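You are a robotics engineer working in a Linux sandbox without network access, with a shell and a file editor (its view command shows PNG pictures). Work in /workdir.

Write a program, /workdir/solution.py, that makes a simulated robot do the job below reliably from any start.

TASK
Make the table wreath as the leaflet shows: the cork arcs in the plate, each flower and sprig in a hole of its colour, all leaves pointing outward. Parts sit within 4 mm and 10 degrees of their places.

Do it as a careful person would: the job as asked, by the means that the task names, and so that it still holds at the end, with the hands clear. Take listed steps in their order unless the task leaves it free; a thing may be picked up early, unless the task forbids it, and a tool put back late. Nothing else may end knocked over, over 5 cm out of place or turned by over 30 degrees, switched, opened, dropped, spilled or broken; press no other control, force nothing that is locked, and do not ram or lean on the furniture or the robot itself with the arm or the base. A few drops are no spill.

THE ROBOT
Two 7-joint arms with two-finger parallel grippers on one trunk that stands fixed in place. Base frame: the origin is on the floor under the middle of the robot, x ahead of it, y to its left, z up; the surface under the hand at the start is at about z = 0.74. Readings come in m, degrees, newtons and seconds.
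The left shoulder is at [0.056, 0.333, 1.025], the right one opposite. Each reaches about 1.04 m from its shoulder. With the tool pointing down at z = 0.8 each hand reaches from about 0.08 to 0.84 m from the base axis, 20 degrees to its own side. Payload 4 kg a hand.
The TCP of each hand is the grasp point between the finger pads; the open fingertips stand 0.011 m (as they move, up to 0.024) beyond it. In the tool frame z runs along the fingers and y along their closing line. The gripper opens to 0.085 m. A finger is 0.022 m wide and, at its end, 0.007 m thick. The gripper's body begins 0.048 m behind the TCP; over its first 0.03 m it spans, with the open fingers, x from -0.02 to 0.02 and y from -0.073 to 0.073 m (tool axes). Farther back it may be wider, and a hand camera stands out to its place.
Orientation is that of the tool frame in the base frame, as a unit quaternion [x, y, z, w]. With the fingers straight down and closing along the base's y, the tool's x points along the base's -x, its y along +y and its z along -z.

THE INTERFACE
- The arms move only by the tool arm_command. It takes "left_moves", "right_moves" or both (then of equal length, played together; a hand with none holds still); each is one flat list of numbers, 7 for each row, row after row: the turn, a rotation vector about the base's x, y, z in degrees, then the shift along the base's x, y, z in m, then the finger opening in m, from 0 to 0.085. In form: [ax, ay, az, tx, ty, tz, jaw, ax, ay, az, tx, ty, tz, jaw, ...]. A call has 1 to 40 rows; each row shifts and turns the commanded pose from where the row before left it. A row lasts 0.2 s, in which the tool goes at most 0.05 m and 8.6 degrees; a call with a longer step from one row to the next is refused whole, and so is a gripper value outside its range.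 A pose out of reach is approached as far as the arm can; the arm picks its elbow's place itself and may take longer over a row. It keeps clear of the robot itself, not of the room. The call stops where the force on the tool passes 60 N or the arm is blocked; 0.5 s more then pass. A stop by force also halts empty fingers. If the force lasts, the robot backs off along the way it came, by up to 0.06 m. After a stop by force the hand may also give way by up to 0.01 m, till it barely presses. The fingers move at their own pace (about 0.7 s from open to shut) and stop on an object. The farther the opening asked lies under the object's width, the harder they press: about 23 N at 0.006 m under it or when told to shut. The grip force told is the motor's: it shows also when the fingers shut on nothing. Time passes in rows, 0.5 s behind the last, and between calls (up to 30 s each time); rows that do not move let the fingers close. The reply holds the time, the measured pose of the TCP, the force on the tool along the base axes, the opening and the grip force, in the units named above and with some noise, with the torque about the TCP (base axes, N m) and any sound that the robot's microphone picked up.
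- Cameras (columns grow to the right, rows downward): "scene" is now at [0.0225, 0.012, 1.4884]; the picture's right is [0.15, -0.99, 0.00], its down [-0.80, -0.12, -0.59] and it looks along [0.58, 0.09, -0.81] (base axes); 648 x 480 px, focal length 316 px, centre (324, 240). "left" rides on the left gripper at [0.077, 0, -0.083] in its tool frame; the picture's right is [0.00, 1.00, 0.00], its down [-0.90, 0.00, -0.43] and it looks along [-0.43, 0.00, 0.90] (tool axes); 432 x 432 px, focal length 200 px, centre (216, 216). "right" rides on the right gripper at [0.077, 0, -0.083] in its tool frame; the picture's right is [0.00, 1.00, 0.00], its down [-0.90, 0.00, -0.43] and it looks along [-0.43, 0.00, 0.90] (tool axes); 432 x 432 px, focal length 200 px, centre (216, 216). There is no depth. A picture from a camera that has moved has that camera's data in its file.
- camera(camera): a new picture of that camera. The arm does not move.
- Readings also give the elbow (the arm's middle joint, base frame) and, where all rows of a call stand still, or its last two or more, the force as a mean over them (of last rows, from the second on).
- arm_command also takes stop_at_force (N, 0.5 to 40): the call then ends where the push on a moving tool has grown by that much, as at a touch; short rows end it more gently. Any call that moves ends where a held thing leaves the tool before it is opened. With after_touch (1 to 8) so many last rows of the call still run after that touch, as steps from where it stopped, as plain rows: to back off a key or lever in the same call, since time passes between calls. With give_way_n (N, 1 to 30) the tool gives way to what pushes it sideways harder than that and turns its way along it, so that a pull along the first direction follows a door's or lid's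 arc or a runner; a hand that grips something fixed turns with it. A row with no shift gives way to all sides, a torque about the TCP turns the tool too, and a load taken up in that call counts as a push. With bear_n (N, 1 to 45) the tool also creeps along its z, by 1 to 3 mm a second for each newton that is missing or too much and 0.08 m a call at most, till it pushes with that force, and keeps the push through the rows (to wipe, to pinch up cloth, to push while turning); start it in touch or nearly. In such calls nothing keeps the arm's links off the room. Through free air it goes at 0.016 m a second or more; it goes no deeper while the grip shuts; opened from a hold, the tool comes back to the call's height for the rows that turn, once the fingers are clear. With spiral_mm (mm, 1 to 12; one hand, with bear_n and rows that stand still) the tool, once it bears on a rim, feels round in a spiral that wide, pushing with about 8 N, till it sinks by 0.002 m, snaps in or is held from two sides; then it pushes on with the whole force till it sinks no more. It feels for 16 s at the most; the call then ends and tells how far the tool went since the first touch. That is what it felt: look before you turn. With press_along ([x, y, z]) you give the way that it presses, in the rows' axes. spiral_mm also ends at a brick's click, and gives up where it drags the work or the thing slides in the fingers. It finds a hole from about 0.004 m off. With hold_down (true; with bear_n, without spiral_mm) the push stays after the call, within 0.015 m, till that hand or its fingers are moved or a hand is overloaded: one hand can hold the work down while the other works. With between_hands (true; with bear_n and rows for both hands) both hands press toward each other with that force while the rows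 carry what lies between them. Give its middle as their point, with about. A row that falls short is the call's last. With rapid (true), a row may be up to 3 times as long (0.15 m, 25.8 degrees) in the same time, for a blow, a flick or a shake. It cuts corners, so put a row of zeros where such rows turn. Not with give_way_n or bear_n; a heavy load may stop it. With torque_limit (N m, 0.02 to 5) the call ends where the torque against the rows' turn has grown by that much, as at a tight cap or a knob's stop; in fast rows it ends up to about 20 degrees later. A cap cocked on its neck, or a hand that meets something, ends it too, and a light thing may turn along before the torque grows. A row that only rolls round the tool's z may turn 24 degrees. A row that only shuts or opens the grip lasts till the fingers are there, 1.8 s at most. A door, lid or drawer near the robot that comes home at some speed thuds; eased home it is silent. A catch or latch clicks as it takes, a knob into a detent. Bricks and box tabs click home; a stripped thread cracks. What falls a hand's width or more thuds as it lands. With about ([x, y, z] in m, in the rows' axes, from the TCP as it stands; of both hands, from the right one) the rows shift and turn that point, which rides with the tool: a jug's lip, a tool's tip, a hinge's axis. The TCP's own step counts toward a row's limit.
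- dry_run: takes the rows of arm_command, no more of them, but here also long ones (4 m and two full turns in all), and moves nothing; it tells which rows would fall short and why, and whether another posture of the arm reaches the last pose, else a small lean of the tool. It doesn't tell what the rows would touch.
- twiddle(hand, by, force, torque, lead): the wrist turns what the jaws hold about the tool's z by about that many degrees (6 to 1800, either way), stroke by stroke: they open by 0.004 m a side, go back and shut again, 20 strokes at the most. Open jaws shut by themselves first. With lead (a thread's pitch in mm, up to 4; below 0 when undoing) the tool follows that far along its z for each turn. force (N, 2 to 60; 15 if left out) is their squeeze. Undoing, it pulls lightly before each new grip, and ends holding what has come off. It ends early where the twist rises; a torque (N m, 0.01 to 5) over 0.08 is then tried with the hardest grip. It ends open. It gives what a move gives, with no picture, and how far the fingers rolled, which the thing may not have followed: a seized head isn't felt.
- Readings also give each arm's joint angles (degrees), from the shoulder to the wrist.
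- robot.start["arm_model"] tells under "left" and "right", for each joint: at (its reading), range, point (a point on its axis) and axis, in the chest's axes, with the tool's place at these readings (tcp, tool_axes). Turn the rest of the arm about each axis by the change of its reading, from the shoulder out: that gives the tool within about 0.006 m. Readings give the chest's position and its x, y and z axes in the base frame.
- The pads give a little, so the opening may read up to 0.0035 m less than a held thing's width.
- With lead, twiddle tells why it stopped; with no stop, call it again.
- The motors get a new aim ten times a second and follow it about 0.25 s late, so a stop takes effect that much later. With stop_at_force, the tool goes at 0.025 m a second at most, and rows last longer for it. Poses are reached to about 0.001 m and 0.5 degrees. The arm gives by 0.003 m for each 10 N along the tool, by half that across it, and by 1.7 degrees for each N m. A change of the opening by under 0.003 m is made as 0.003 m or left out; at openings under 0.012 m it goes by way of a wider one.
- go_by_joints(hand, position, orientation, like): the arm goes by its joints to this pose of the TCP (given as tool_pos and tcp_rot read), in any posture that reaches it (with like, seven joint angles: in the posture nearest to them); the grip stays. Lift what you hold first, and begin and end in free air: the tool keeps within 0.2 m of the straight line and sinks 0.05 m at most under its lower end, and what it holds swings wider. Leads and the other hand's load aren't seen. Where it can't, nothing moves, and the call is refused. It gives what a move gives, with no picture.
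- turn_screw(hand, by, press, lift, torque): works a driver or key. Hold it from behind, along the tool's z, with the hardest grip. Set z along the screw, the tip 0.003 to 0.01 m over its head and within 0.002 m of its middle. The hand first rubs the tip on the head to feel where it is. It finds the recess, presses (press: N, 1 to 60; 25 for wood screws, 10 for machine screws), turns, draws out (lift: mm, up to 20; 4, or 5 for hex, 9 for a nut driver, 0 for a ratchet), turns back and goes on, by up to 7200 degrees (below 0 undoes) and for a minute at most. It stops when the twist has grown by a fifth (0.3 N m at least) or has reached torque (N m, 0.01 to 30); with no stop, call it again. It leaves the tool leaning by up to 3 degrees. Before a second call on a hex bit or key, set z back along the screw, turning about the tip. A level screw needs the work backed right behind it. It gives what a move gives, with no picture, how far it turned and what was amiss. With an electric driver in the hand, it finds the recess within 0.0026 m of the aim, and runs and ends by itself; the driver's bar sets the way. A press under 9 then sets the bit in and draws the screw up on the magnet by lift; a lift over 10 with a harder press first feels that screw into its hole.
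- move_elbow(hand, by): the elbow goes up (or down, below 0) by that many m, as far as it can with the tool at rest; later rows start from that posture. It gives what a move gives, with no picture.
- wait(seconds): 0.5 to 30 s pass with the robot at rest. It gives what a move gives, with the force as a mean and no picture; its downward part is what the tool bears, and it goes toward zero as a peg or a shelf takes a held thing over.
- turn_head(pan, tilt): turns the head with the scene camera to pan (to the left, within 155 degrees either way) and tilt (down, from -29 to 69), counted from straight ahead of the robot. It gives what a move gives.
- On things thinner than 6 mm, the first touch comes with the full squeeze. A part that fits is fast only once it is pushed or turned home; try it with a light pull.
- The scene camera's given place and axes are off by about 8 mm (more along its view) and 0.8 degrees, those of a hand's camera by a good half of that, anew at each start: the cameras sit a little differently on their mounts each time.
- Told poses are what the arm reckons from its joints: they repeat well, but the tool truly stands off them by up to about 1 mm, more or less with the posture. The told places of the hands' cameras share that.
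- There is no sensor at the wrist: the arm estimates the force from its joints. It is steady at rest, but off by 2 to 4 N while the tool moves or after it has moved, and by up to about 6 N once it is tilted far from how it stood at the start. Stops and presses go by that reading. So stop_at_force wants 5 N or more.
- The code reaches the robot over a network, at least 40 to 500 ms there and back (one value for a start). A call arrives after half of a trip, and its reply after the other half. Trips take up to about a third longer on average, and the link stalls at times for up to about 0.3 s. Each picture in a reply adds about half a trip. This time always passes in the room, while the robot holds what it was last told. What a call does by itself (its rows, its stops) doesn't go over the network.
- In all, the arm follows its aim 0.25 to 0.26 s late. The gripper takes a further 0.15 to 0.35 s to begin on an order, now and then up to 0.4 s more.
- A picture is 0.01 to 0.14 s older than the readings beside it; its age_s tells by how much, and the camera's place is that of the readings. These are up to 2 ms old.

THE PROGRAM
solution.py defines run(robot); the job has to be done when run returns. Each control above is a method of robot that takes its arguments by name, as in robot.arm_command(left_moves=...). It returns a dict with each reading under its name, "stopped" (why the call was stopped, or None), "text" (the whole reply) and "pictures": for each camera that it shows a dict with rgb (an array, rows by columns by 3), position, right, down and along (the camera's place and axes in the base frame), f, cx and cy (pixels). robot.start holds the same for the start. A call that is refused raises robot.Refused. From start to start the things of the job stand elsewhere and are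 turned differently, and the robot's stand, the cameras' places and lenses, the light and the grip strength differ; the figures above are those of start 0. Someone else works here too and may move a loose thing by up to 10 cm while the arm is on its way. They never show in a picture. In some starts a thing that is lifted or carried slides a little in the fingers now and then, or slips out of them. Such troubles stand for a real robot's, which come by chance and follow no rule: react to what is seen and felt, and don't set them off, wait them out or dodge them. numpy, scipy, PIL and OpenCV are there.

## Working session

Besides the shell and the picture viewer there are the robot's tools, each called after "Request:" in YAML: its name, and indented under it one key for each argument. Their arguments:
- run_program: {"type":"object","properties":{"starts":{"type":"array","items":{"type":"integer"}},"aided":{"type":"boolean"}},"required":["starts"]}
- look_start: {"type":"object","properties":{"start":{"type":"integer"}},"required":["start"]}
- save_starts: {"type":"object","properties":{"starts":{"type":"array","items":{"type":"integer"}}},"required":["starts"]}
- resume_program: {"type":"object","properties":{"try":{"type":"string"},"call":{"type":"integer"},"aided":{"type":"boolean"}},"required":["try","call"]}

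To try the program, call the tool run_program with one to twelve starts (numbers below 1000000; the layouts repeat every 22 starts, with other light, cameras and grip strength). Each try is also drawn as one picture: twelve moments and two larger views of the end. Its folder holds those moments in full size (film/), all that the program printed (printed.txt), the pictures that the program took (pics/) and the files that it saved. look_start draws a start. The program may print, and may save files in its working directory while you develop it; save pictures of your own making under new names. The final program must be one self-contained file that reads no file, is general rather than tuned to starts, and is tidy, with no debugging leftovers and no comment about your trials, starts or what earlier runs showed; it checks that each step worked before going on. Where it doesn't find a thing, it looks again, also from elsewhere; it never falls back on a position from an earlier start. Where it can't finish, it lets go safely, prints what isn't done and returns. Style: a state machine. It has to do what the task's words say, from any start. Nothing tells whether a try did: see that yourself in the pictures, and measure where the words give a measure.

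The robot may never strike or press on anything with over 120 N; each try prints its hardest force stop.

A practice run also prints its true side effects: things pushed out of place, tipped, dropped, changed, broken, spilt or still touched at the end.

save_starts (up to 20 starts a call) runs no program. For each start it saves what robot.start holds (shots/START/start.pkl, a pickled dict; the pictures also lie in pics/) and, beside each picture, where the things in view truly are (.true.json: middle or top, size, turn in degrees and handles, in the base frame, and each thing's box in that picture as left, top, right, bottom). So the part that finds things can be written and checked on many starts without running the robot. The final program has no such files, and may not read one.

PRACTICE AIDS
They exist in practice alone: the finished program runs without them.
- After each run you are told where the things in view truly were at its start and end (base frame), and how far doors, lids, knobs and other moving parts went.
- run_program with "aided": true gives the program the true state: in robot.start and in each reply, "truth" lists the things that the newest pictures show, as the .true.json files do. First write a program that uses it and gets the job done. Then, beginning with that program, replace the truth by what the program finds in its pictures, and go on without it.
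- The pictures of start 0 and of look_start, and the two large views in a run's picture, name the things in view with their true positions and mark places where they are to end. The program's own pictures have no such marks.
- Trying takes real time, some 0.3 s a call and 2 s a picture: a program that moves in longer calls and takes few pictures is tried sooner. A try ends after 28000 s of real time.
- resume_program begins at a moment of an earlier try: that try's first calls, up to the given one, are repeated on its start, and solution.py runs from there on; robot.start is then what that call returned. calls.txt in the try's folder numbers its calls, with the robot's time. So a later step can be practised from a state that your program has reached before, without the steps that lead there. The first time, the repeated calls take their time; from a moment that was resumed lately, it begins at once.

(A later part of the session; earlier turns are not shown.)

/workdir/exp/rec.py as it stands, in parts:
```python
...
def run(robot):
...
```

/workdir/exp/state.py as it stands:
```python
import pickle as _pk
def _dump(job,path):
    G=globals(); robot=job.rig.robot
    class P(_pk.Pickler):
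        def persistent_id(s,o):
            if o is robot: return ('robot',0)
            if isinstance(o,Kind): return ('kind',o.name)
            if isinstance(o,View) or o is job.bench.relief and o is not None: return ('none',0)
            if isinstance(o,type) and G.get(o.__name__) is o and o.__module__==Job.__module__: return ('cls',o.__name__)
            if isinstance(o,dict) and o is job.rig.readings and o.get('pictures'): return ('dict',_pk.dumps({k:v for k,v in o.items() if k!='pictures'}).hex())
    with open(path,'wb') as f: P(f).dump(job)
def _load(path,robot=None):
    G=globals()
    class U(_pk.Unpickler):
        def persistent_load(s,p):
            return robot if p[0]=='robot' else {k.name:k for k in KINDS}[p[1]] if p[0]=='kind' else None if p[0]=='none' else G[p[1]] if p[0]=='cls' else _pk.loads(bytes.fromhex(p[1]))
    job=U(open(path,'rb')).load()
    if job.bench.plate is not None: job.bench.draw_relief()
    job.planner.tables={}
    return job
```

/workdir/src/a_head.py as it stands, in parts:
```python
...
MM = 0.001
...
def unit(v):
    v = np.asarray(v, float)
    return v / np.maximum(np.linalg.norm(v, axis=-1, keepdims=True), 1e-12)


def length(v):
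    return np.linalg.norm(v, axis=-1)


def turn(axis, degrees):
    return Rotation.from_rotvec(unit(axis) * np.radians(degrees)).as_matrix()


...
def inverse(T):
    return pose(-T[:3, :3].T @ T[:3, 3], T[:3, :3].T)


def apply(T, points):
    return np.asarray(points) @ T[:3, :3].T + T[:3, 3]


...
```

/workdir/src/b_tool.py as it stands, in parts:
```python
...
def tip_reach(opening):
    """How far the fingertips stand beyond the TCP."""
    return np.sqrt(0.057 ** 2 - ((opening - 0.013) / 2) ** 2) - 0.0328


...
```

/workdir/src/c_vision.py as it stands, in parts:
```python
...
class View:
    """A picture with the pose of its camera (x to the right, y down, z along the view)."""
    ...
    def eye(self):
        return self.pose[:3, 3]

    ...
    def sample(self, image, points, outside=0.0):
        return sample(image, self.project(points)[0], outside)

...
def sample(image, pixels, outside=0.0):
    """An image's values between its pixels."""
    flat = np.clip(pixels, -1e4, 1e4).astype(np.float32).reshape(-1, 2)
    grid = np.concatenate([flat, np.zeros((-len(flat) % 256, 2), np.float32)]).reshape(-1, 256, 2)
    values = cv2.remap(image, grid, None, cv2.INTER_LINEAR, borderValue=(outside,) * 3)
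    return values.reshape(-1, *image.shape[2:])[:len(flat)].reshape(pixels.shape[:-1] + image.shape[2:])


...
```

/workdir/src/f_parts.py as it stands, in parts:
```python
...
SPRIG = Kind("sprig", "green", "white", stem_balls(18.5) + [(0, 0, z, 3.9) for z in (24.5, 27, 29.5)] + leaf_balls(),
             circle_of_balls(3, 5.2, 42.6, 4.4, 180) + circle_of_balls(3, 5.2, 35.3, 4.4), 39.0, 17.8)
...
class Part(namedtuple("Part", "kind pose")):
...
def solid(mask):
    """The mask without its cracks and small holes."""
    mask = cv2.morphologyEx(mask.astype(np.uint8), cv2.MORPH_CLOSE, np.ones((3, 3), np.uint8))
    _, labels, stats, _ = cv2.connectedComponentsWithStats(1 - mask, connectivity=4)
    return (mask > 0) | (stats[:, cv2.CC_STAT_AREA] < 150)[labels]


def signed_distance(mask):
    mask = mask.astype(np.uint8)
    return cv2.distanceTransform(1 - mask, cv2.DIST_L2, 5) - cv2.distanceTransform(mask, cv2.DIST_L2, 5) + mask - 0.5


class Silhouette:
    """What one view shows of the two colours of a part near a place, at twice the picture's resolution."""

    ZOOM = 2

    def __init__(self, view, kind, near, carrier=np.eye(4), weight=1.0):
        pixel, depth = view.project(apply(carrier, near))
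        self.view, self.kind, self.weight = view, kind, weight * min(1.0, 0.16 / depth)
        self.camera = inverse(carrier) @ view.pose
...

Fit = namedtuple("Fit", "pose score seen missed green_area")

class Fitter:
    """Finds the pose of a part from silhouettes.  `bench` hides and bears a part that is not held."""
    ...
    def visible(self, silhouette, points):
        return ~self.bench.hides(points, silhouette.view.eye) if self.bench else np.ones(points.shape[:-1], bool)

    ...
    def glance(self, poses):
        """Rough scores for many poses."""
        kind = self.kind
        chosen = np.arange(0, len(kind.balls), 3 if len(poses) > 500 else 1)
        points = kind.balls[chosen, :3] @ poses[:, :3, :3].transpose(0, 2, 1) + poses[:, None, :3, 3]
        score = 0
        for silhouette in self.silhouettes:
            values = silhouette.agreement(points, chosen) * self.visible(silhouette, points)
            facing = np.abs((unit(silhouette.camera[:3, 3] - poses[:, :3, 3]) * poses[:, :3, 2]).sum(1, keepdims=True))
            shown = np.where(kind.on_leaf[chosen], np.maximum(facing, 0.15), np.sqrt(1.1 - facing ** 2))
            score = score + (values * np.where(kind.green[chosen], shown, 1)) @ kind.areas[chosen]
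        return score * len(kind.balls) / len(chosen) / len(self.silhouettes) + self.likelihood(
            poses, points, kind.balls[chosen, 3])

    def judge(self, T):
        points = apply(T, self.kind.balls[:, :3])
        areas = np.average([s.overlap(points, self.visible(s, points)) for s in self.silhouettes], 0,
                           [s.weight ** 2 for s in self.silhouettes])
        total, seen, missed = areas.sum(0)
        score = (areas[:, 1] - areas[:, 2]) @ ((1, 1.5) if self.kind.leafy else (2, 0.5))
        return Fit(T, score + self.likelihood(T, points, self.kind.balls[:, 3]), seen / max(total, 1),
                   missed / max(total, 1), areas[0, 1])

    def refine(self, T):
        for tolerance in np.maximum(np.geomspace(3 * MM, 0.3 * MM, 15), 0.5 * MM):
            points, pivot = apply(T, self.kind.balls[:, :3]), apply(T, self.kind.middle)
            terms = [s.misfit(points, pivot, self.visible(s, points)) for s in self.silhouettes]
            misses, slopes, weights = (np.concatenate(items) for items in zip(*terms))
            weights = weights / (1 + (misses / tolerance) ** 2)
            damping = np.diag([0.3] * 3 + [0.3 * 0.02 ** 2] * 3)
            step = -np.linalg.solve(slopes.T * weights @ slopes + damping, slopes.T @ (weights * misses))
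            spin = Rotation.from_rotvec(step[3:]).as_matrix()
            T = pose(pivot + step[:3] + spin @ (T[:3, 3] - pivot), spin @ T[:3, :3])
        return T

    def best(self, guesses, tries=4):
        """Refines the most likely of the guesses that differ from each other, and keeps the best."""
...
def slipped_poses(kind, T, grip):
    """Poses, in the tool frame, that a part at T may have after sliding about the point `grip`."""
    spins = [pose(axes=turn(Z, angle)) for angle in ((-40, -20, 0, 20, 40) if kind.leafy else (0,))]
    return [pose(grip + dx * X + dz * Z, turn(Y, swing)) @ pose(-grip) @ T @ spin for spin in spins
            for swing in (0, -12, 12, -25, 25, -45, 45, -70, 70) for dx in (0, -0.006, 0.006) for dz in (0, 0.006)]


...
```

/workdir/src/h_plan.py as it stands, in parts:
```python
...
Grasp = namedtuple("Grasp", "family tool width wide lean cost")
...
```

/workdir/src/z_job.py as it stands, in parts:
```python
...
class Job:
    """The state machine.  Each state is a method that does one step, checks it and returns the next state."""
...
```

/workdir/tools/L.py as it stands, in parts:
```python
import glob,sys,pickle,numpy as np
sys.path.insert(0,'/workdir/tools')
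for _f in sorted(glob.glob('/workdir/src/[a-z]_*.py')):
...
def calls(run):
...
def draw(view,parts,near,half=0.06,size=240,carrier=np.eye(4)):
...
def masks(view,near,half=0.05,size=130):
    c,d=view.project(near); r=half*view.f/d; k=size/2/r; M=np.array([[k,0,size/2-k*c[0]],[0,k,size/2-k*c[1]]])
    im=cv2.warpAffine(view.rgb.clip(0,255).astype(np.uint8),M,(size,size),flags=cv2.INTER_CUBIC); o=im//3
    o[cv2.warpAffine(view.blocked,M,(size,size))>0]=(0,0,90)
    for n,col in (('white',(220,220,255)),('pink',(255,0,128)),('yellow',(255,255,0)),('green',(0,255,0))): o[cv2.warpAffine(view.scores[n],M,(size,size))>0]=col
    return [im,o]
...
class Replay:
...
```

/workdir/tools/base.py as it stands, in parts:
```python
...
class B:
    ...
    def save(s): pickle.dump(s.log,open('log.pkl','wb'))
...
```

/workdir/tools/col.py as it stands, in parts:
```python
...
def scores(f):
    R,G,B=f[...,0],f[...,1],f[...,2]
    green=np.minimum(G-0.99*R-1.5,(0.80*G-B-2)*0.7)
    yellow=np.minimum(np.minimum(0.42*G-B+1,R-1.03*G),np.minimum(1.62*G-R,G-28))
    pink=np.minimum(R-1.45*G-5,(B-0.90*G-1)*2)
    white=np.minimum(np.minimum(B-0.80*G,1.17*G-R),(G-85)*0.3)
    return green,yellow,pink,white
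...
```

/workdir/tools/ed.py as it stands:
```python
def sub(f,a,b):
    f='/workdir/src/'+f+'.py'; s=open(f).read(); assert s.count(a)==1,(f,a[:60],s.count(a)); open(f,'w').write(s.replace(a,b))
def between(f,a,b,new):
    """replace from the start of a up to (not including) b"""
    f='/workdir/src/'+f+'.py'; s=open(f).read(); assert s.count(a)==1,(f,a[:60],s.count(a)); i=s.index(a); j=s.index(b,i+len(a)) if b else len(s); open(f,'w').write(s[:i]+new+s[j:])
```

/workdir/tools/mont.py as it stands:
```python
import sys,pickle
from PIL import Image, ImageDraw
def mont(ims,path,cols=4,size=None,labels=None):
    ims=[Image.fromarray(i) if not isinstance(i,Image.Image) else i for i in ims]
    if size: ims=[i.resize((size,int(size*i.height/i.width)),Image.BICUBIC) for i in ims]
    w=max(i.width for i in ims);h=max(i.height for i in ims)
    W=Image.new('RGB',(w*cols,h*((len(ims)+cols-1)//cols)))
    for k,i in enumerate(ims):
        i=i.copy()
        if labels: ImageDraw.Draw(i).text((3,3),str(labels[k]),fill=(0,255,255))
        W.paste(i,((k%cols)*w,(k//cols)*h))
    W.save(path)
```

```bash
cd /workdir; cat > tools/lg.sh <<'E'
#!/bin/bash
# lg.sh RUN [from call] [to call]
grep -v '  fit ' /workdir/runs/$1/log.txt | sed 's/stopped in row.*tool got/STOP/; s/np.float64//g; s/array//g' | awk -v a=${2:-0} -v b=${3:-99999} '{n=substr($1,2)+0; if(substr($1,1,1)!="[" || (n>=a && n<=b)) print}' | cut -c1-${W:-220}
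E
chmod +x tools/lg.sh; tools/lg.sh 011_start0 0 340; tail -1 runs/011_start0/log.txt
```

```text
[0 t0 r0] survey
[32 t61 r53]   survey [0.4743 0.1245] 0.0 4 2 [7, 4, 4]
[32 t61 r53] fetch_arc
[32 t61 r56]   arc plan [0.3, 1.0, 0.6, 0.6]
[40 t97 r69]   gripped arc 0.0429 [-0.1 -0.5 -0.2]
[41 t99 r70] seat_arc
[43 t101 r73]   arc in hand [ 0.5 -0.5  4.9] [-0.1  0.5 -1.7] plate [0.4749 0.1236] 0.20000000000000284
[49 t108 r78]   arc over -1.5 None
[51 t111 r80] check_arc
[53 t113 r81]   arc seated [-0.1 -0.8  0.2 -0.8]
[53 t113 r81] fetch_arc
[53 t113 r82]   arc plan [1.1, 0.6, 0.7]
[61 t129 r91]   gripped arc 0.0429 [ 0.4  0.2 -0.2]
[62 t131 r93] seat_arc
[64 t133 r95]   arc in hand [0.8 1.2 0.8] [-0.  -0.1  0.7] plate [0.4746 0.1256] 0.3554282872965219
[70 t140 r101]   arc over -0.7 None
[72 t144 r103] check_arc
[74 t145 r104]   arc seated [ 0.6 -0.   0.5 -0. ]
[74 t145 r104] fetch_arc
[74 t145 r106]   arc plan [1.3, 0.5]
[82 t164 r114]   gripped arc 0.0431 [-0.1 -0.   0. ]
[83 t166 r116] seat_arc
[85 t172 r121]   arc in hand [0.6 1.4 1.8] [-0.1  0.3  0.5] plate [0.4738 0.1234] -0.0727927238493468
[91 t179 r127]   arc over -1.6 None
[93 t182 r128] check_arc
[95 t184 r130]   arc seated [ 0.   0.1 -0.1  0.1]
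[95 t184 r130] fetch_arc
[95 t184 r130]   arc plan [1.2]
[102 t196 r137]   gripped arc 0.0431 [-0.2  0.1 -0.4]
[103 t197 r139] seat_arc
[105 t200 r143]   arc in hand [-0.4 -0.2  2. ] [-0.  -0.1  0.1] plate [0.474  0.1246] 0.20478374755336023
[111 t208 r150]   arc over -1.7 None
[113 t211 r152] check_arc
[115 t212 r153]   arc seated [ 0.1 -1.3  0.2 -1.3]
[115 t212 r153] measure_wreath
[138 t274 r193]   wreath [0.4736 0.125 ] 0.15673437084108402 [(([ 0.02, -0.19,  0.16,  0.16,  0.01, -0.05,  0.02]), ([-2.7, -0.5,  3. ])), (([ 0.11,  0.1 ,  0.02, -0.03, -0.04,  0.06, -0.  ]), ([-0. , -5.2, -0. ]))]
[138 t274 r193] fetch_part
[142 t287 r203]   pick right leaf 50 4.6 access [0.] [ 36.  44. -41.  92.  36.  63. -43.]
[145 t297 r208]   part sprig [0.3116 0.0316 0.75  ] 79 [285.46   0.6    0.16 205.38] [-0.4 -0.2 -1.6] [ 2.3 -1.7  0.1]
[149 t303 r212]   gripped leaf 0.0035 [-0.2 -0.   0.2]
[150 t305 r213] hand_over
[150 t305 r217]   handover crown 0 0.7 0.1 [ -2.  25. -45. 115.  29.  27.  80.] [ -8.  62. -33.  66. -30.  82. -23.]
[155 t321 r230]   held [460.47   0.39   0.06 327.12] [-10.8  -3.9  -9.7] [ -1.  -37.8   5.4] [([ 0.18,  0.03, 85.06]), ([  0.48,   0.07, 664.04])]
[155 t321 r230] hand_over
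[156 t325 r236]   handover crown 0 0.7 0.1 [  0.  26. -46. 115.  33.  27.  74.] [ -7.  67. -36.  60. -27.  87.  12.]
[161 t333 r244]   held [509.13   0.42   0.05 365.2 ] [10.3  3.1 10.6] [-7.4 34.4 -5.5] [([ 0.26,  0.03, 89.05]), ([  0.5 ,   0.05, 749.93])]
[161 t333 r244] hand_over
[162 t338 r251]   handover crown 0 0.7 0.2 [ -2.  26. -46. 115.  30.  27.  78.] [ -4.  58. -31.  65. -26.  81. -24.]
[167 t348 r259]   held [513.35   0.42   0.05 393.41] [-1.8  0.8  0.3] [-0.7 -2.9 -1. ] [([ 0.22,  0.05, 83.67]), ([  0.52,   0.05, 827.93])]
[174 t356 r265]   gripped crown 0.018 [-0.8 -1.6  0.8]
[176 t360 r268] inspect
[183 t380 r282]   held [288.3    0.41   0.16 475.32] [-0.   0.8 -1.8] [-1.6  3.2 -5.2] [([  0.35,   0.02, 244.64]), ([  0.56,   0.19, 404.81]), ([  0.38,   0.18, 692.88])]
[183 t380 r282] plant
[186 t387 r287]   shift [0 0] 0.87 0.87
[186 t387 r287]   rings (1, 0) {(0, 0): [-0.1, -0.1], (0, 2): [-0.0, -0.1], (2, 0): [0.0, 0.1], (1, 0): [0.2, -0.1], (1, 2): [0.1, -0.0], (0, 1): [-0.1, -0.1], (2, 1): [0.0, 0.0], (1, 1): [0.1, -0.1], (0, 3): [0.2, -0.0]
[192 t393 r291]   shift [0 0] 0.86 0.86
[192 t393 r291]   over 12.1 STOP slide 0.0 lateral [ -0.3   0.4 -12.1]
[192 t393 r291] plant: the sprig did not go into its hole
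[193 t395 r293] inspect
[199 t407 r303]   held [301.53   0.44   0.18 529.81] [-2.1 -0.9  0.4] [ 4.  -3.2  2.5] [([  0.41,   0.03, 281.39]), ([  0.58,   0.24, 483.55]), ([  0.4 ,   0.19, 743.85])]
[199 t407 r303] plant
[202 t414 r308]   shift [0 0] 0.9 0.9
[202 t414 r308]   rings (1, 0) {(0, 0): [-0.1, -0.1], (0, 2): [-0.0, -0.1], (2, 0): [-0.1, 0.0], (1, 0): [0.6, 0.3], (1, 2): [0.6, 0.1], (0, 1): [-0.0, -0.0], (2, 1): [-0.2, -0.0], (1, 1): [0.6, 0.3], (0, 3): [0.0, -0.0]
[208 t420 r313]   shift [0 0] 0.85 0.85
[208 t420 r313]   over 8.7 STOP slide 0.0 lateral [ 0.1  0.2 -8.7]
[208 t420 r313] plant: the sprig did not go into its hole
[209 t422 r314] inspect
[215 t435 r325]   held [324.26   0.41   0.15 525.78] [ 0.5  0.9 -1.2] [-1.7 -0.8  0.4] [([  0.46,   0.06, 384.28]), ([  0.55,   0.17, 431.68]), ([  0.36,   0.17, 664.97])]
[215 t435 r325] plant
[218 t442 r330]   shift [0 0] 0.84 0.84
[218 t442 r330]   rings (1, 0) {(0, 0): [-0.1, 0.0], (0, 2): [0.0, -0.0], (2, 0): [0.1, 0.2], (1, 0): [0.2, -1.0], (1, 2): [-0.3, -0.4], (0, 1): [0.1, 0.1], (2, 1): [0.0, 0.2], (1, 1): [-0.1, -0.7], (0, 3): [0.1, 0.0], (
[224 t449 r335]   shift [0 0] 0.81 0.81
[224 t449 r335]   over 6.8 STOP slide 0.0 lateral [ 0.1 -0.1 -6.8]
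[224 t449 r335] plant: the sprig did not go into its hole
[225 t450 r337] inspect
[231 t464 r347]   held [277.42   0.4    0.17 493.87] [ 0.5 -0.4 -0.7] [-1.3  0.9 -1.3] [([  0.42,   0.08, 344.63]), ([  0.55,   0.2 , 423.58]), ([  0.35,   0.19, 651.41])]
[231 t464 r347] plant
[234 t471 r352]   shift [-1 -1] 0.68 0.57
[234 t471 r352]   rings (1, 0) {(0, 0): [0.2, -0.1], (0, 2): [0.2, -0.1], (2, 0): [0.2, 0.1], (1, 0): [0.4, -1.1], (1, 2): [-0.1, -0.5], (0, 1): [0.2, -0.0], (2, 1): [0.1, 0.0], (1, 1): [0.2, -0.7], (0, 3): [0.2, 0.1], (
[240 t478 r359]   shift [0 0] 0.76 0.76
[240 t478 r359]   over 6.2 STOP slide 0.0 lateral [ 0.  -1.3 -6.2]
[240 t478 r359] plant: the sprig did not go into its hole
[241 t480 r361] inspect
[247 t493 r373]   held [222.21   0.4    0.19 474.65] [ 1.2 -0.3  2.4] [0.2 3.4 1. ] [([  0.38,   0.09, 294.82]), ([  0.57,   0.21, 439.09]), ([  0.34,   0.21, 629.03])]
[247 t493 r373] inspect: the held sprig does not show clearly
[247 t493 r373] put_down
[253 t513 r385] survey
[285 t577 r442]   survey [0.4741 0.1245] 0.16673254619435182 0 2 [6, 4, 4]
[285 t577 r442] fetch_part
[290 t609 r462]   pick left leaf -50 4.5 access [0.1] [-28.  34. -37. 108.  27.  36.  32.]
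[293 t616 r467]   part sprig [0.5339 0.2888 0.7483] 91 [486.63   0.7    0.12 283.44] [ 0.2  0.2 -0.7] [2.9 1.3 0.5]
[298 t624 r470]   gripped leaf 0.0035 [-0.1 -0.  -0. ]
[299 t625 r472] hand_over
[299 t625 r477]   handover crown 0 0.8 0.2 [ -5.  44. -34.  94. -29.  50. -11.] [-16.  38. -27.  93. -32.  63. -53.]
[304 t639 r488]   held [409.58   0.45   0.15 456.86] [ 0.7  1.2 -1.1] [-11.   16.4  -3.4] [([  0.51,   0.17, 344.36]), ([  0.4 ,   0.14, 618.89])]
[304 t639 r488] hand_over
[305 t642 r497]   handover crown 0 0.8 0.3 [ -4.  45. -34.  95. -30.  49. -11.] [-18.  42. -43.  85. -11.  65. -57.]
[310 t653 r506]   held [511.81   0.47   0.11 489.26] [-0.7  0.4  0.8] [ 0.1 -9.4  1.3] [([  0.5 ,   0.18, 329.47]), ([  0.45,   0.06, 717.04])]
[310 t653 r506] hand_over
[311 t656 r512]   handover crown 0 1.0 0.5 [ -4.  45. -34.  95. -30.  49. -11.] [-16.  42. -41.  83. -11.  67. -66.]
[316 t664 r519]   held [511.63   0.48   0.12 514.38] [-0.4 -0.3  0.8] [ 0.3 -1.5 -0.5] [([  0.5 ,   0.17, 336.1 ]), ([  0.46,   0.08, 767.59])]
[321 t671 r524]   gripped crown 0.0187 [ 0.9  0.3 -0.3]
[323 t675 r526] inspect
[330 t689 r539]   held [403.71   0.42   0.14 550.51] [-0.7  0.2  2.7] [-4.9 -7.1  0.2] [([  0.47,   0.02, 462.66]), ([  0.55,   0.12, 538.08]), ([  0.35,   0.19, 625.41])]
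[330 t689 r540] plant
[333 t695 r544]   shift [0 0] 0.89 0.89
[333 t695 r544]   rings (3, 0) {(0, 0): [-0.1, 0.1], (3, 0): [-0.2, 0.1], (3, 2): [-0.1, 0.1], (2, 0): [-0.1, 0.2], (2, 2): [-0.1, 0.1], (1, 2): [0.1, -0.3], (0, 1): [-0.1, 0.1], (3, 1): [-0.1, 0.1], (2, 1): [-0.1, 0.1],
[336 t699 r550]   shift [0 0] 0.96 0.96
[336 t699 r550]   over 7.5 STOP slide 0.0 lateral [ 0.1 -0.1 -7.5]
[336 t699 r550] plant: the sprig did not go into its hole
[337 t701 r552] inspect
Traceback (most recent call last):
  File "solution.py", line 2171, in run
    job.run()
    ~~~~~~~^^
  File "solution.py", line 1654, in run
    state = state()
  File "solution.py", line 2108, in recover
    self.pilot.rise(hand)
    ~~~~~~~~~~~~~~~^^^^^^
  File "solution.py", line 1307, in rise
    hand.line(T, shifted(T, max(FLIGHT + 4 * MM - lowest, 0) * Z), step=0.02)
    ~~~~~~~~~^^^^^^^^^^^^^^^^^^^^^^^^^^^^^^^^^^^^^^^^^^^^^^^^^^^^^^^^^^^^^^^^
  File "solution.py", line 620, in line
    free = self.play(self.rows(waypoints, step), **options)
  File "solution.py", line 613, in play
    self.rig.readings = self.rig.robot.arm_command(**{self.name + "_moves": moves}, **options)
                        ~~~~~~~~~~~~~~~~~~~~~~~~~~^^^^^^^^^^^^^^^^^^^^^^^^^^^^^^^^^^^^^^^^^^^^
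  File "solution.py", line 2150, in call
    if s.n>=_LIMIT: raise KeyError('call limit')
                    ^^^^^^^^^^^^^^^^^^^^^^^^^^^^
KeyError: 'call limit'
[420 t873 r696] END {'go_by_joints': (138, 337), 'camera': (122, 68), 'arm_command': (159, 176)} cpu 118
```

```bash
cd /workdir; cat >> tools/L.py <<'E'
def job_from(run,state,upto,hook=None,quiet=True):
    C=calls(run); r=Replay(C,upto); r.n=state; j=_load(f'/workdir/runs/{run}/state_{state:04d}.pkl',r)
    if hook: r.hook=lambda n:hook(j,n)
    import io,contextlib
    try:
        with contextlib.redirect_stdout(io.StringIO() if quiet else sys.stdout): j.run()
    except Stop: pass
    return j
def strip(rows,path='tmp/a.png'):
    rows=[np.hstack(r) for r in rows]; w=max(r.shape[1] for r in rows)
    Image.fromarray(np.vstack([np.pad(r,((0,0),(0,w-r.shape[1]),(0,0))) for r in rows])).save(path)
E
cat > tmp/t1.py <<'E'
import sys; sys.path.insert(0,'tools')
import L
from L import *
rows=[]; old=L.Job.refit_held; keep=[]
def refit(self,sights):
    before=self.held.pose
    try: old(self,sights)
    finally:
        p=Part(self.held.kind,self.held.pose)
        rows.append([draw(v,[p],p.centre,0.05,260,T) for v,T in sights])
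        keep.append((self.rig.robot.n,[(v.__dict__,T) for v,T in sights],before,p.pose,tuple(self.held.grasp)))
L.Job.refit_held=refit
j=job_from('011_start0',138,216)
pickle.dump(keep,open('tmp/held.pkl','wb'))
strip([rows[0]+rows[1],rows[2]+rows[3][:2],rows[3][2:]+rows[4]])
E
time python3 tmp/t1.py
```

```text
real	0m18.434s
user	0m17.155s
sys	0m1.518s
```

View /workdir/tmp/a.png

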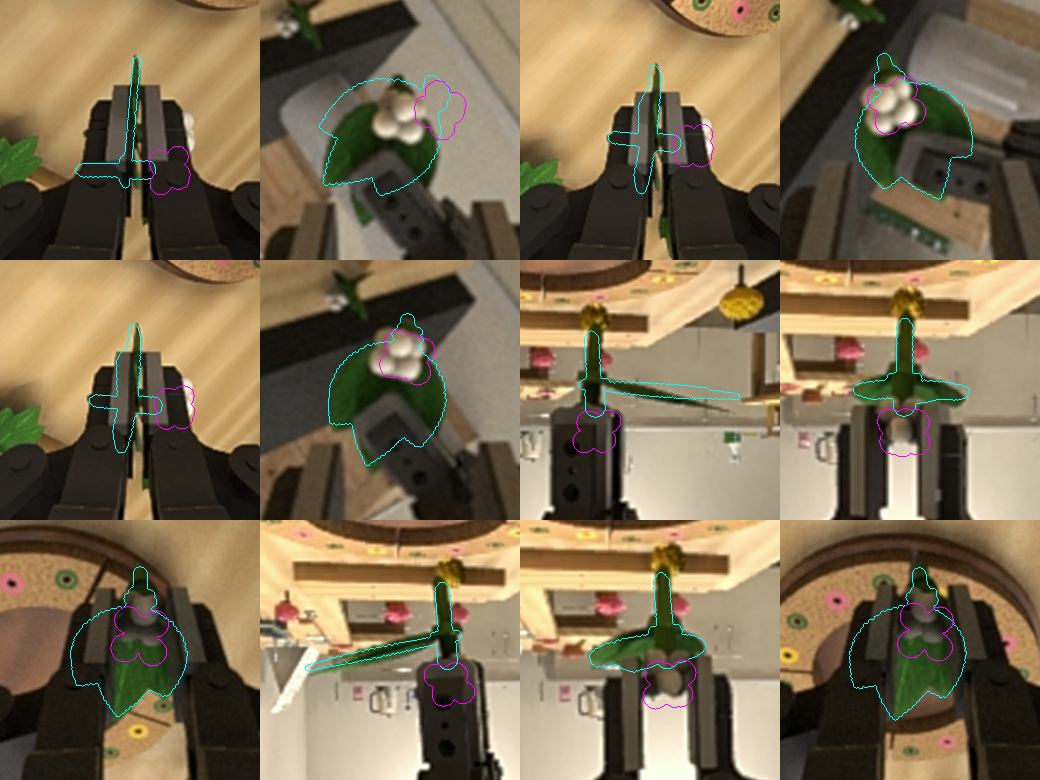

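```bash
cd /workdir; cat > tmp/t2.py <<'E'
import sys; sys.path.insert(0,'tools')
from L import *
K=pickle.load(open('tmp/held.pkl','rb'))
def V(d):
    v=View.__new__(View); v.__dict__.update(d); return v
rows=[]
for k,i in ((0,1),(3,0),(3,1),(3,2),(4,0),(5,0)):
    n,s,b,P,g=K[k]; v=V(s[i][0]); T=s[i][1]
    rows+=masks(v,apply(T@P,[0.02,0,0.025]),0.045,320)
strip([rows[:4],rows[4:8],rows[8:]])
for n,s,b,P,g in K: print(n,(P[:3,3]/MM).round(1),(apply(P,SPRIG.middle)/MM).round(1),P[:3,2].round(3),P[:3,0].round(3))
E
python3 tmp/t2.py
```

```text
155 [-37.2 -25.2  30. ] [-35.   13.7  28.3] [ 0.057  0.997 -0.045] [ 0.998 -0.058 -0.035]
161 [-26.9 -22.1  40.7] [-24.1  15.8  32.2] [ 0.073  0.973 -0.218] [ 0.796 -0.188 -0.575]
167 [-28.8 -21.3  41. ] [-24.8  16.5  32.2] [ 0.101  0.969 -0.225] [ 0.821 -0.209 -0.532]
183 [ 0.1  0.3 53.9] [-2.3 -0.5 15. ] [-0.062 -0.022 -0.998] [-0.983 -0.173  0.065]
199 [-2.  -0.6 54.4] [-2.3  1.2 15.4] [-0.007  0.047 -0.999] [-0.976 -0.218 -0.003]
215 [-1.6  0.3 53.2] [-1.3  1.  14.2] [ 0.007  0.018 -1.   ] [-0.974 -0.224 -0.01 ]
```

View /workdir/tmp/a.png

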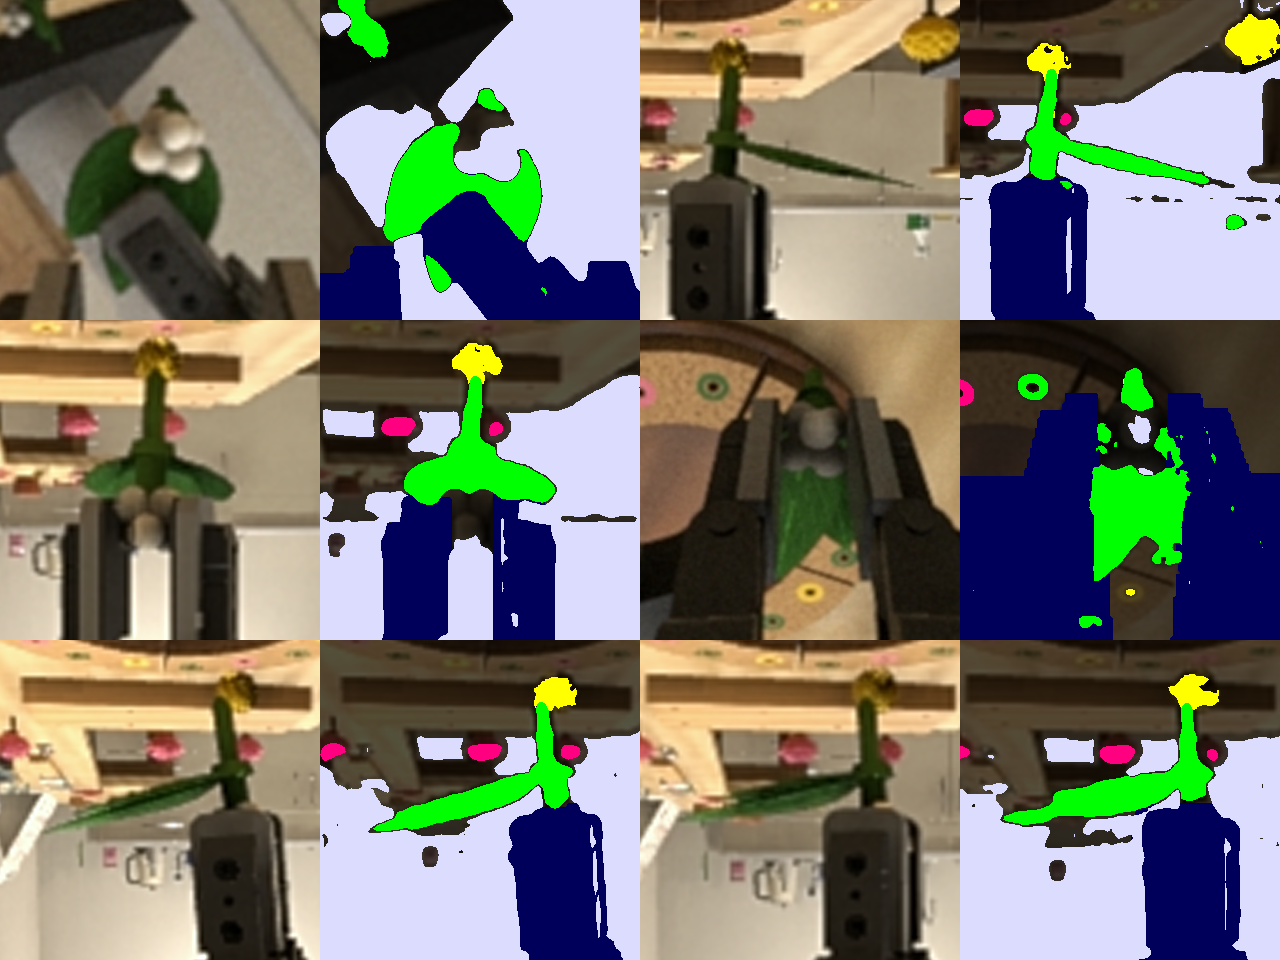

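```bash
cd /workdir; cat > tmp/p.py <<'E'
import sys; sys.path.insert(0,'/workdir/tools')
from ed import *
between('f_parts','class Silhouette:','Fit = namedtuple','''def matted(mask, rgb):
    """The mask with each pixel near its edge given to the side whose colour it is nearer to."""
    mask = mask.astype(np.uint8)
    around = cv2.dilate(mask, cv2.getStructuringElement(cv2.MORPH_ELLIPSE, (7, 7)))
    core = cv2.erode(mask, np.ones((3, 3), np.uint8))
    edge = np.nonzero(around - core)
    sides = [cv2.blur(np.dstack([rgb, np.ones_like(rgb[..., 0])]) * side[..., None], (11, 11))[edge]
             for side in (mask, 1 - around)]
    inside, outside = (length(rgb[edge] - side[:, :3] / np.maximum(side[:, 3:], 1e-4)) for side in sides)
    core[edge] = inside < outside
    return core > 0


class Silhouette:
    """What one view shows of a part near a place, at twice the picture's resolution.

    Each of the lists `strays`, `slopes`, `support` and `outlines` has one entry for the green and one for the crown.
    """

    ZOOM = 2

    def __init__(self, view, kind, near, carrier=np.eye(4)):
        pixel, depth = view.project(apply(carrier, near))
        self.view, self.kind, self.weight = view, kind, min(1.0, 0.16 / depth)
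        self.camera = inverse(carrier) @ view.pose
        reach = int(min(200, (0.085 if kind.leafy else 0.065) * view.f / depth))
        corner = np.round(pixel).astype(int) - reach
        self.f, self.centre = self.ZOOM * view.f, self.ZOOM * (view.centre - corner)
        zoom = self.ZOOM * np.column_stack([np.eye(2), -corner])

        def cut(image, outside):
            return cv2.warpAffine(image, zoom, (2 * self.ZOOM * reach,) * 2, borderValue=outside)

        rgb = cut(view.rgb, 0)
        shown = {colour: solid(cut(view.scores[colour], -9) > 0) for colour in ("green", "pink", "yellow", kind.colour)}
        shown["green"] = matted(shown["green"], rgb)
        cover = (cut(view.blocked, 1) > 0) | shown["green"] | shown["pink"] | shown["yellow"]
        if not kind.leafy:
            light = rgb[..., 0].copy()
            cover |= light < 0.5 * cv2.morphologyEx(light, cv2.MORPH_CLOSE, np.ones((1 + reach // 3,) * 2))
        self.strays, self.slopes, self.support, self.outlines = [], [], [], []
        for own in (shown["green"], shown[kind.colour]):
            stray = signed_distance(cv2.morphologyEx(np.uint8(cover | own), cv2.MORPH_CLOSE, np.ones((5, 5))))
            slope = np.dstack([cv2.Sobel(stray, cv2.CV_32F, *order, ksize=5) / 128 for order in ((1, 0), (0, 1))])
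            points = np.argwhere((signed_distance(own) == -0.5) & (stray > -1.5))[::3, ::-1].astype(np.float32)
            self.strays.append(stray)
            self.slopes.append(slope)
            self.support.append(cv2.GaussianBlur(own - np.float32(stray > 0), (0, 0), 1.5))
            self.outlines.append(points + 0.5 * unit(sample(slope, points)) if len(points) else points)

    def project(self, points):
        local = (points - self.camera[:3, 3]) @ self.camera[:3, :3]
        local[..., 2] = np.maximum(local[..., 2], 0.01)
        return self.centre + self.f * local[..., :2] / local[..., 2:], local

    def at_berries(self, pixels, poses):
        """Whether pixels lie where the berries of sprigs at these poses may hide what is green."""
        middle, local = self.project((poses[..., :3, :3] @ self.kind.middle + poses[..., :3, 3])[..., None, :])
        return self.kind.leafy & (length(pixels - middle) < 11.5 * MM * self.f / local[..., 2])

    def agreement(self, poses, points, chosen):
        """For the chosen balls at these places: 1 on their own colour, -1 on the background, else 0."""
        pixels, green = self.project(points)[0], self.kind.green[chosen]
        values = np.empty(pixels.shape[:-1], np.float32)
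        for image, group in zip(self.support, (green, ~green)):
            values[..., group] = sample(image, pixels[..., group, :])
        return np.where(green & self.at_berries(pixels, poses), np.maximum(values, 0), values)

    def overlap(self, T, points, visible):
        """For green and crown, the areas (mm^2) that the balls cover: in all, of their colour, of the background."""
        pixels, local = self.project(points)
        radii = self.kind.balls[:, 3] * self.f / local[:, 2]
        areas = []
        for image, group in zip(self.support, (self.kind.green, ~self.kind.green)):
            drawn = np.zeros(image.shape, np.uint8)
            for (u, v), radius in zip(np.clip(pixels, -1e3, 3e3)[group & visible], radii[group & visible]):
                cv2.circle(drawn, (int(8 * u), int(8 * v)), int(8 * radius), 1, -1, shift=3)
            if (group & visible & self.kind.on_leaf).sum() > 3:
                gap = np.ones((1 + 2 * int(1.6 * radii[self.kind.on_leaf].max()),) * 2)
                drawn = cv2.morphologyEx(drawn, cv2.MORPH_CLOSE, gap)
            values = image[drawn > 0]
            excused = self.at_berries(np.argwhere(drawn)[:, ::-1], T) & group[0]
            areas.append([len(values), values[values > 0].sum(), -values[(values < 0) & ~excused].sum()])
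        return np.array(areas) * (local[:, 2].mean() / self.f / MM) ** 2

    def misfit(self, T, points, visible):
        """By how far balls and outlines miss each other (m), and the slopes of that for a shift and a turn."""
        pixels, local = self.project(points)
        scale = local[:, 2] / self.f
        radii = self.kind.balls[:, 3] / scale
        balls, misses, normals = [], [], []
        for k, members in enumerate((np.flatnonzero(self.kind.green), np.flatnonzero(~self.kind.green))):
            strays = sample(self.strays[k], pixels[members], -99.0) + radii[members] - 0.7
            out = (strays > 0) & visible[members] & ~(self.at_berries(pixels[members], T) & (k == 0))
            outline = self.outlines[k][~(self.at_berries(self.outlines[k], T) & (k == 0))]
            apart = np.hypot(*(pixels[members].T[:, None] - outline.T[..., None])) - radii[members]
            nearest, gap = members[apart.argmin(1)], apart.min(1)
            near = gap * scale[nearest] < 7 * MM
            balls += [members[out], nearest[near]]
            misses += [strays[out], gap[near]]
            normals += [sample(self.slopes[k], pixels[members])[out], unit(pixels[nearest] - outline)[near]]
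        balls, misses, normals = (np.concatenate(items) for items in (balls, misses, normals))
        deeper = -(normals * local[balls, :2]).sum(1) / local[balls, 2]
        pushes = np.column_stack([normals, deeper]) @ self.camera[:3, :3].T
        sharp = self.kind.green[balls] | self.kind.leafy
        twists = np.cross(points[balls] - apply(T, self.kind.middle), pushes) * sharp[:, None]
        return misses * scale[balls], np.column_stack([pushes, twists]), self.weight * np.where(sharp, 1.0, 0.4)


''')
sub('f_parts','silhouette.agreement(points, chosen)','silhouette.agreement(poses, points, chosen)')
sub('f_parts','s.overlap(points, self','s.overlap(T, points, self')
sub('f_parts','s.misfit(points, pivot, self','s.misfit(T, points, self')
E
python3 tmp/p.py
cat >> tools/L.py <<'E'
def V(d):
    v=View.__new__(View); v.__dict__.update(d); return v
def sil(s,P,half=0.045,size=260,near=None):
    """silhouette support with model overlay"""
    c,l=s.project((apply(P,[0.018*s.kind.leafy,0,0.026]) if near is None else near)[None]); c=c[0]; k=size/2/(half*s.f/l[0,2]); M=np.array([[k,0,size/2-k*c[0]],[0,k,size/2-k*c[1]]])
    g,w=(cv2.warpAffine(x,M,(size,size)) for x in s.support)
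    im=np.full((size,size,3),60,np.uint8); im[g<-0.5]=(0,0,0); im[w>0.5]=(110,110,160); im[g>0.5]=(0,130,0)
    px,l=s.project(apply(P,s.kind.balls[:,:3]))
    for grp,col in ((s.kind.green,(0,255,255)),(~s.kind.green,(255,0,255))):
        m=np.zeros((size,size),np.uint8)
        for u,z,rr in zip(px[grp],l[grp,2],s.kind.balls[grp,3]): cv2.circle(m,tuple(np.round(((u-c)*k+size/2)*16).astype(int).tolist()),int(rr*s.f/z*k*16),1,-1,shift=4)
        cv2.drawContours(im,cv2.findContours(m,cv2.RETR_EXTERNAL,cv2.CHAIN_APPROX_NONE)[0],-1,col,1)
    for o in s.outlines[0]: cv2.circle(im,tuple(np.round((o-c)*k+size/2).astype(int).tolist()),1,(255,255,0),-1)
    return im
E
cat > tmp/t2.py <<'E'
import sys,time; sys.path.insert(0,'tools')
from L import *
K=pickle.load(open('tmp/held.pkl','rb'))
rows=[]
for n,s,b,P,g in K:
    g=Grasp(*g); t=time.time()
    f=Fitter([Silhouette(V(d),SPRIG,apply(b,SPRIG.middle),T) for d,T in s]); t1=time.time()
    fit=f.best(slipped_poses(SPRIG,b,(tip_reach(g.width)-6*MM)*Z),3); P=fit.pose
    print(n,np.round(fit[1:],2),(P[:3,3]/MM).round(1),(apply(P,SPRIG.middle)/MM).round(1),P[:3,2].round(3),P[:3,0].round(3),round(t1-t,2),round(time.time()-t1,2))
    rows.append([x for q,(d,T) in zip(f.silhouettes,s) for x in (draw(q.view,[Part(SPRIG,P)],apply(P,[0.018,0,0.026]),0.045,216,T),sil(q,P,size=216))])
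strip([rows[0],rows[2]]+rows[3:])
E
python3 tmp/t2.py
```

```text
155 [524.15   0.45   0.03 387.86] [-26.3 -22.7  39.9] [-24.2  15.8  33.9] [ 0.055  0.986 -0.155] [ 0.788 -0.138 -0.6  ] 0.13 0.16
161 [532.46   0.45   0.03 379.37] [-27.  -22.7  39.7] [-24.8  15.7  33.8] [ 0.057  0.987 -0.152] [ 0.801 -0.136 -0.583] 0.12 0.15
167 [561.03   0.48   0.03 418.83] [-26.2 -22.1  41.1] [-24.1  16.4  35.2] [ 0.054  0.987 -0.153] [ 0.77  -0.139 -0.623] 0.08 0.15
183 [391.96   0.43   0.1  546.74] [-2.1  0.3 56.3] [ 1.7 -0.5 17.5] [ 0.096 -0.021 -0.995] [-0.974 -0.21  -0.09 ] 0.27 0.21
199 [421.48   0.46   0.11 602.72] [-3.1  0.  56. ] [ 0.5  0.2 17.2] [ 0.091  0.004 -0.996] [-0.971 -0.223 -0.09 ] 0.16 0.2
215 [467.09   0.44   0.08 583.34] [-2.9 -0.1 55.5] [ 0.4  1.1 16.6] [ 0.084  0.03  -0.996] [-0.97  -0.225 -0.089] 0.1 0.19
```

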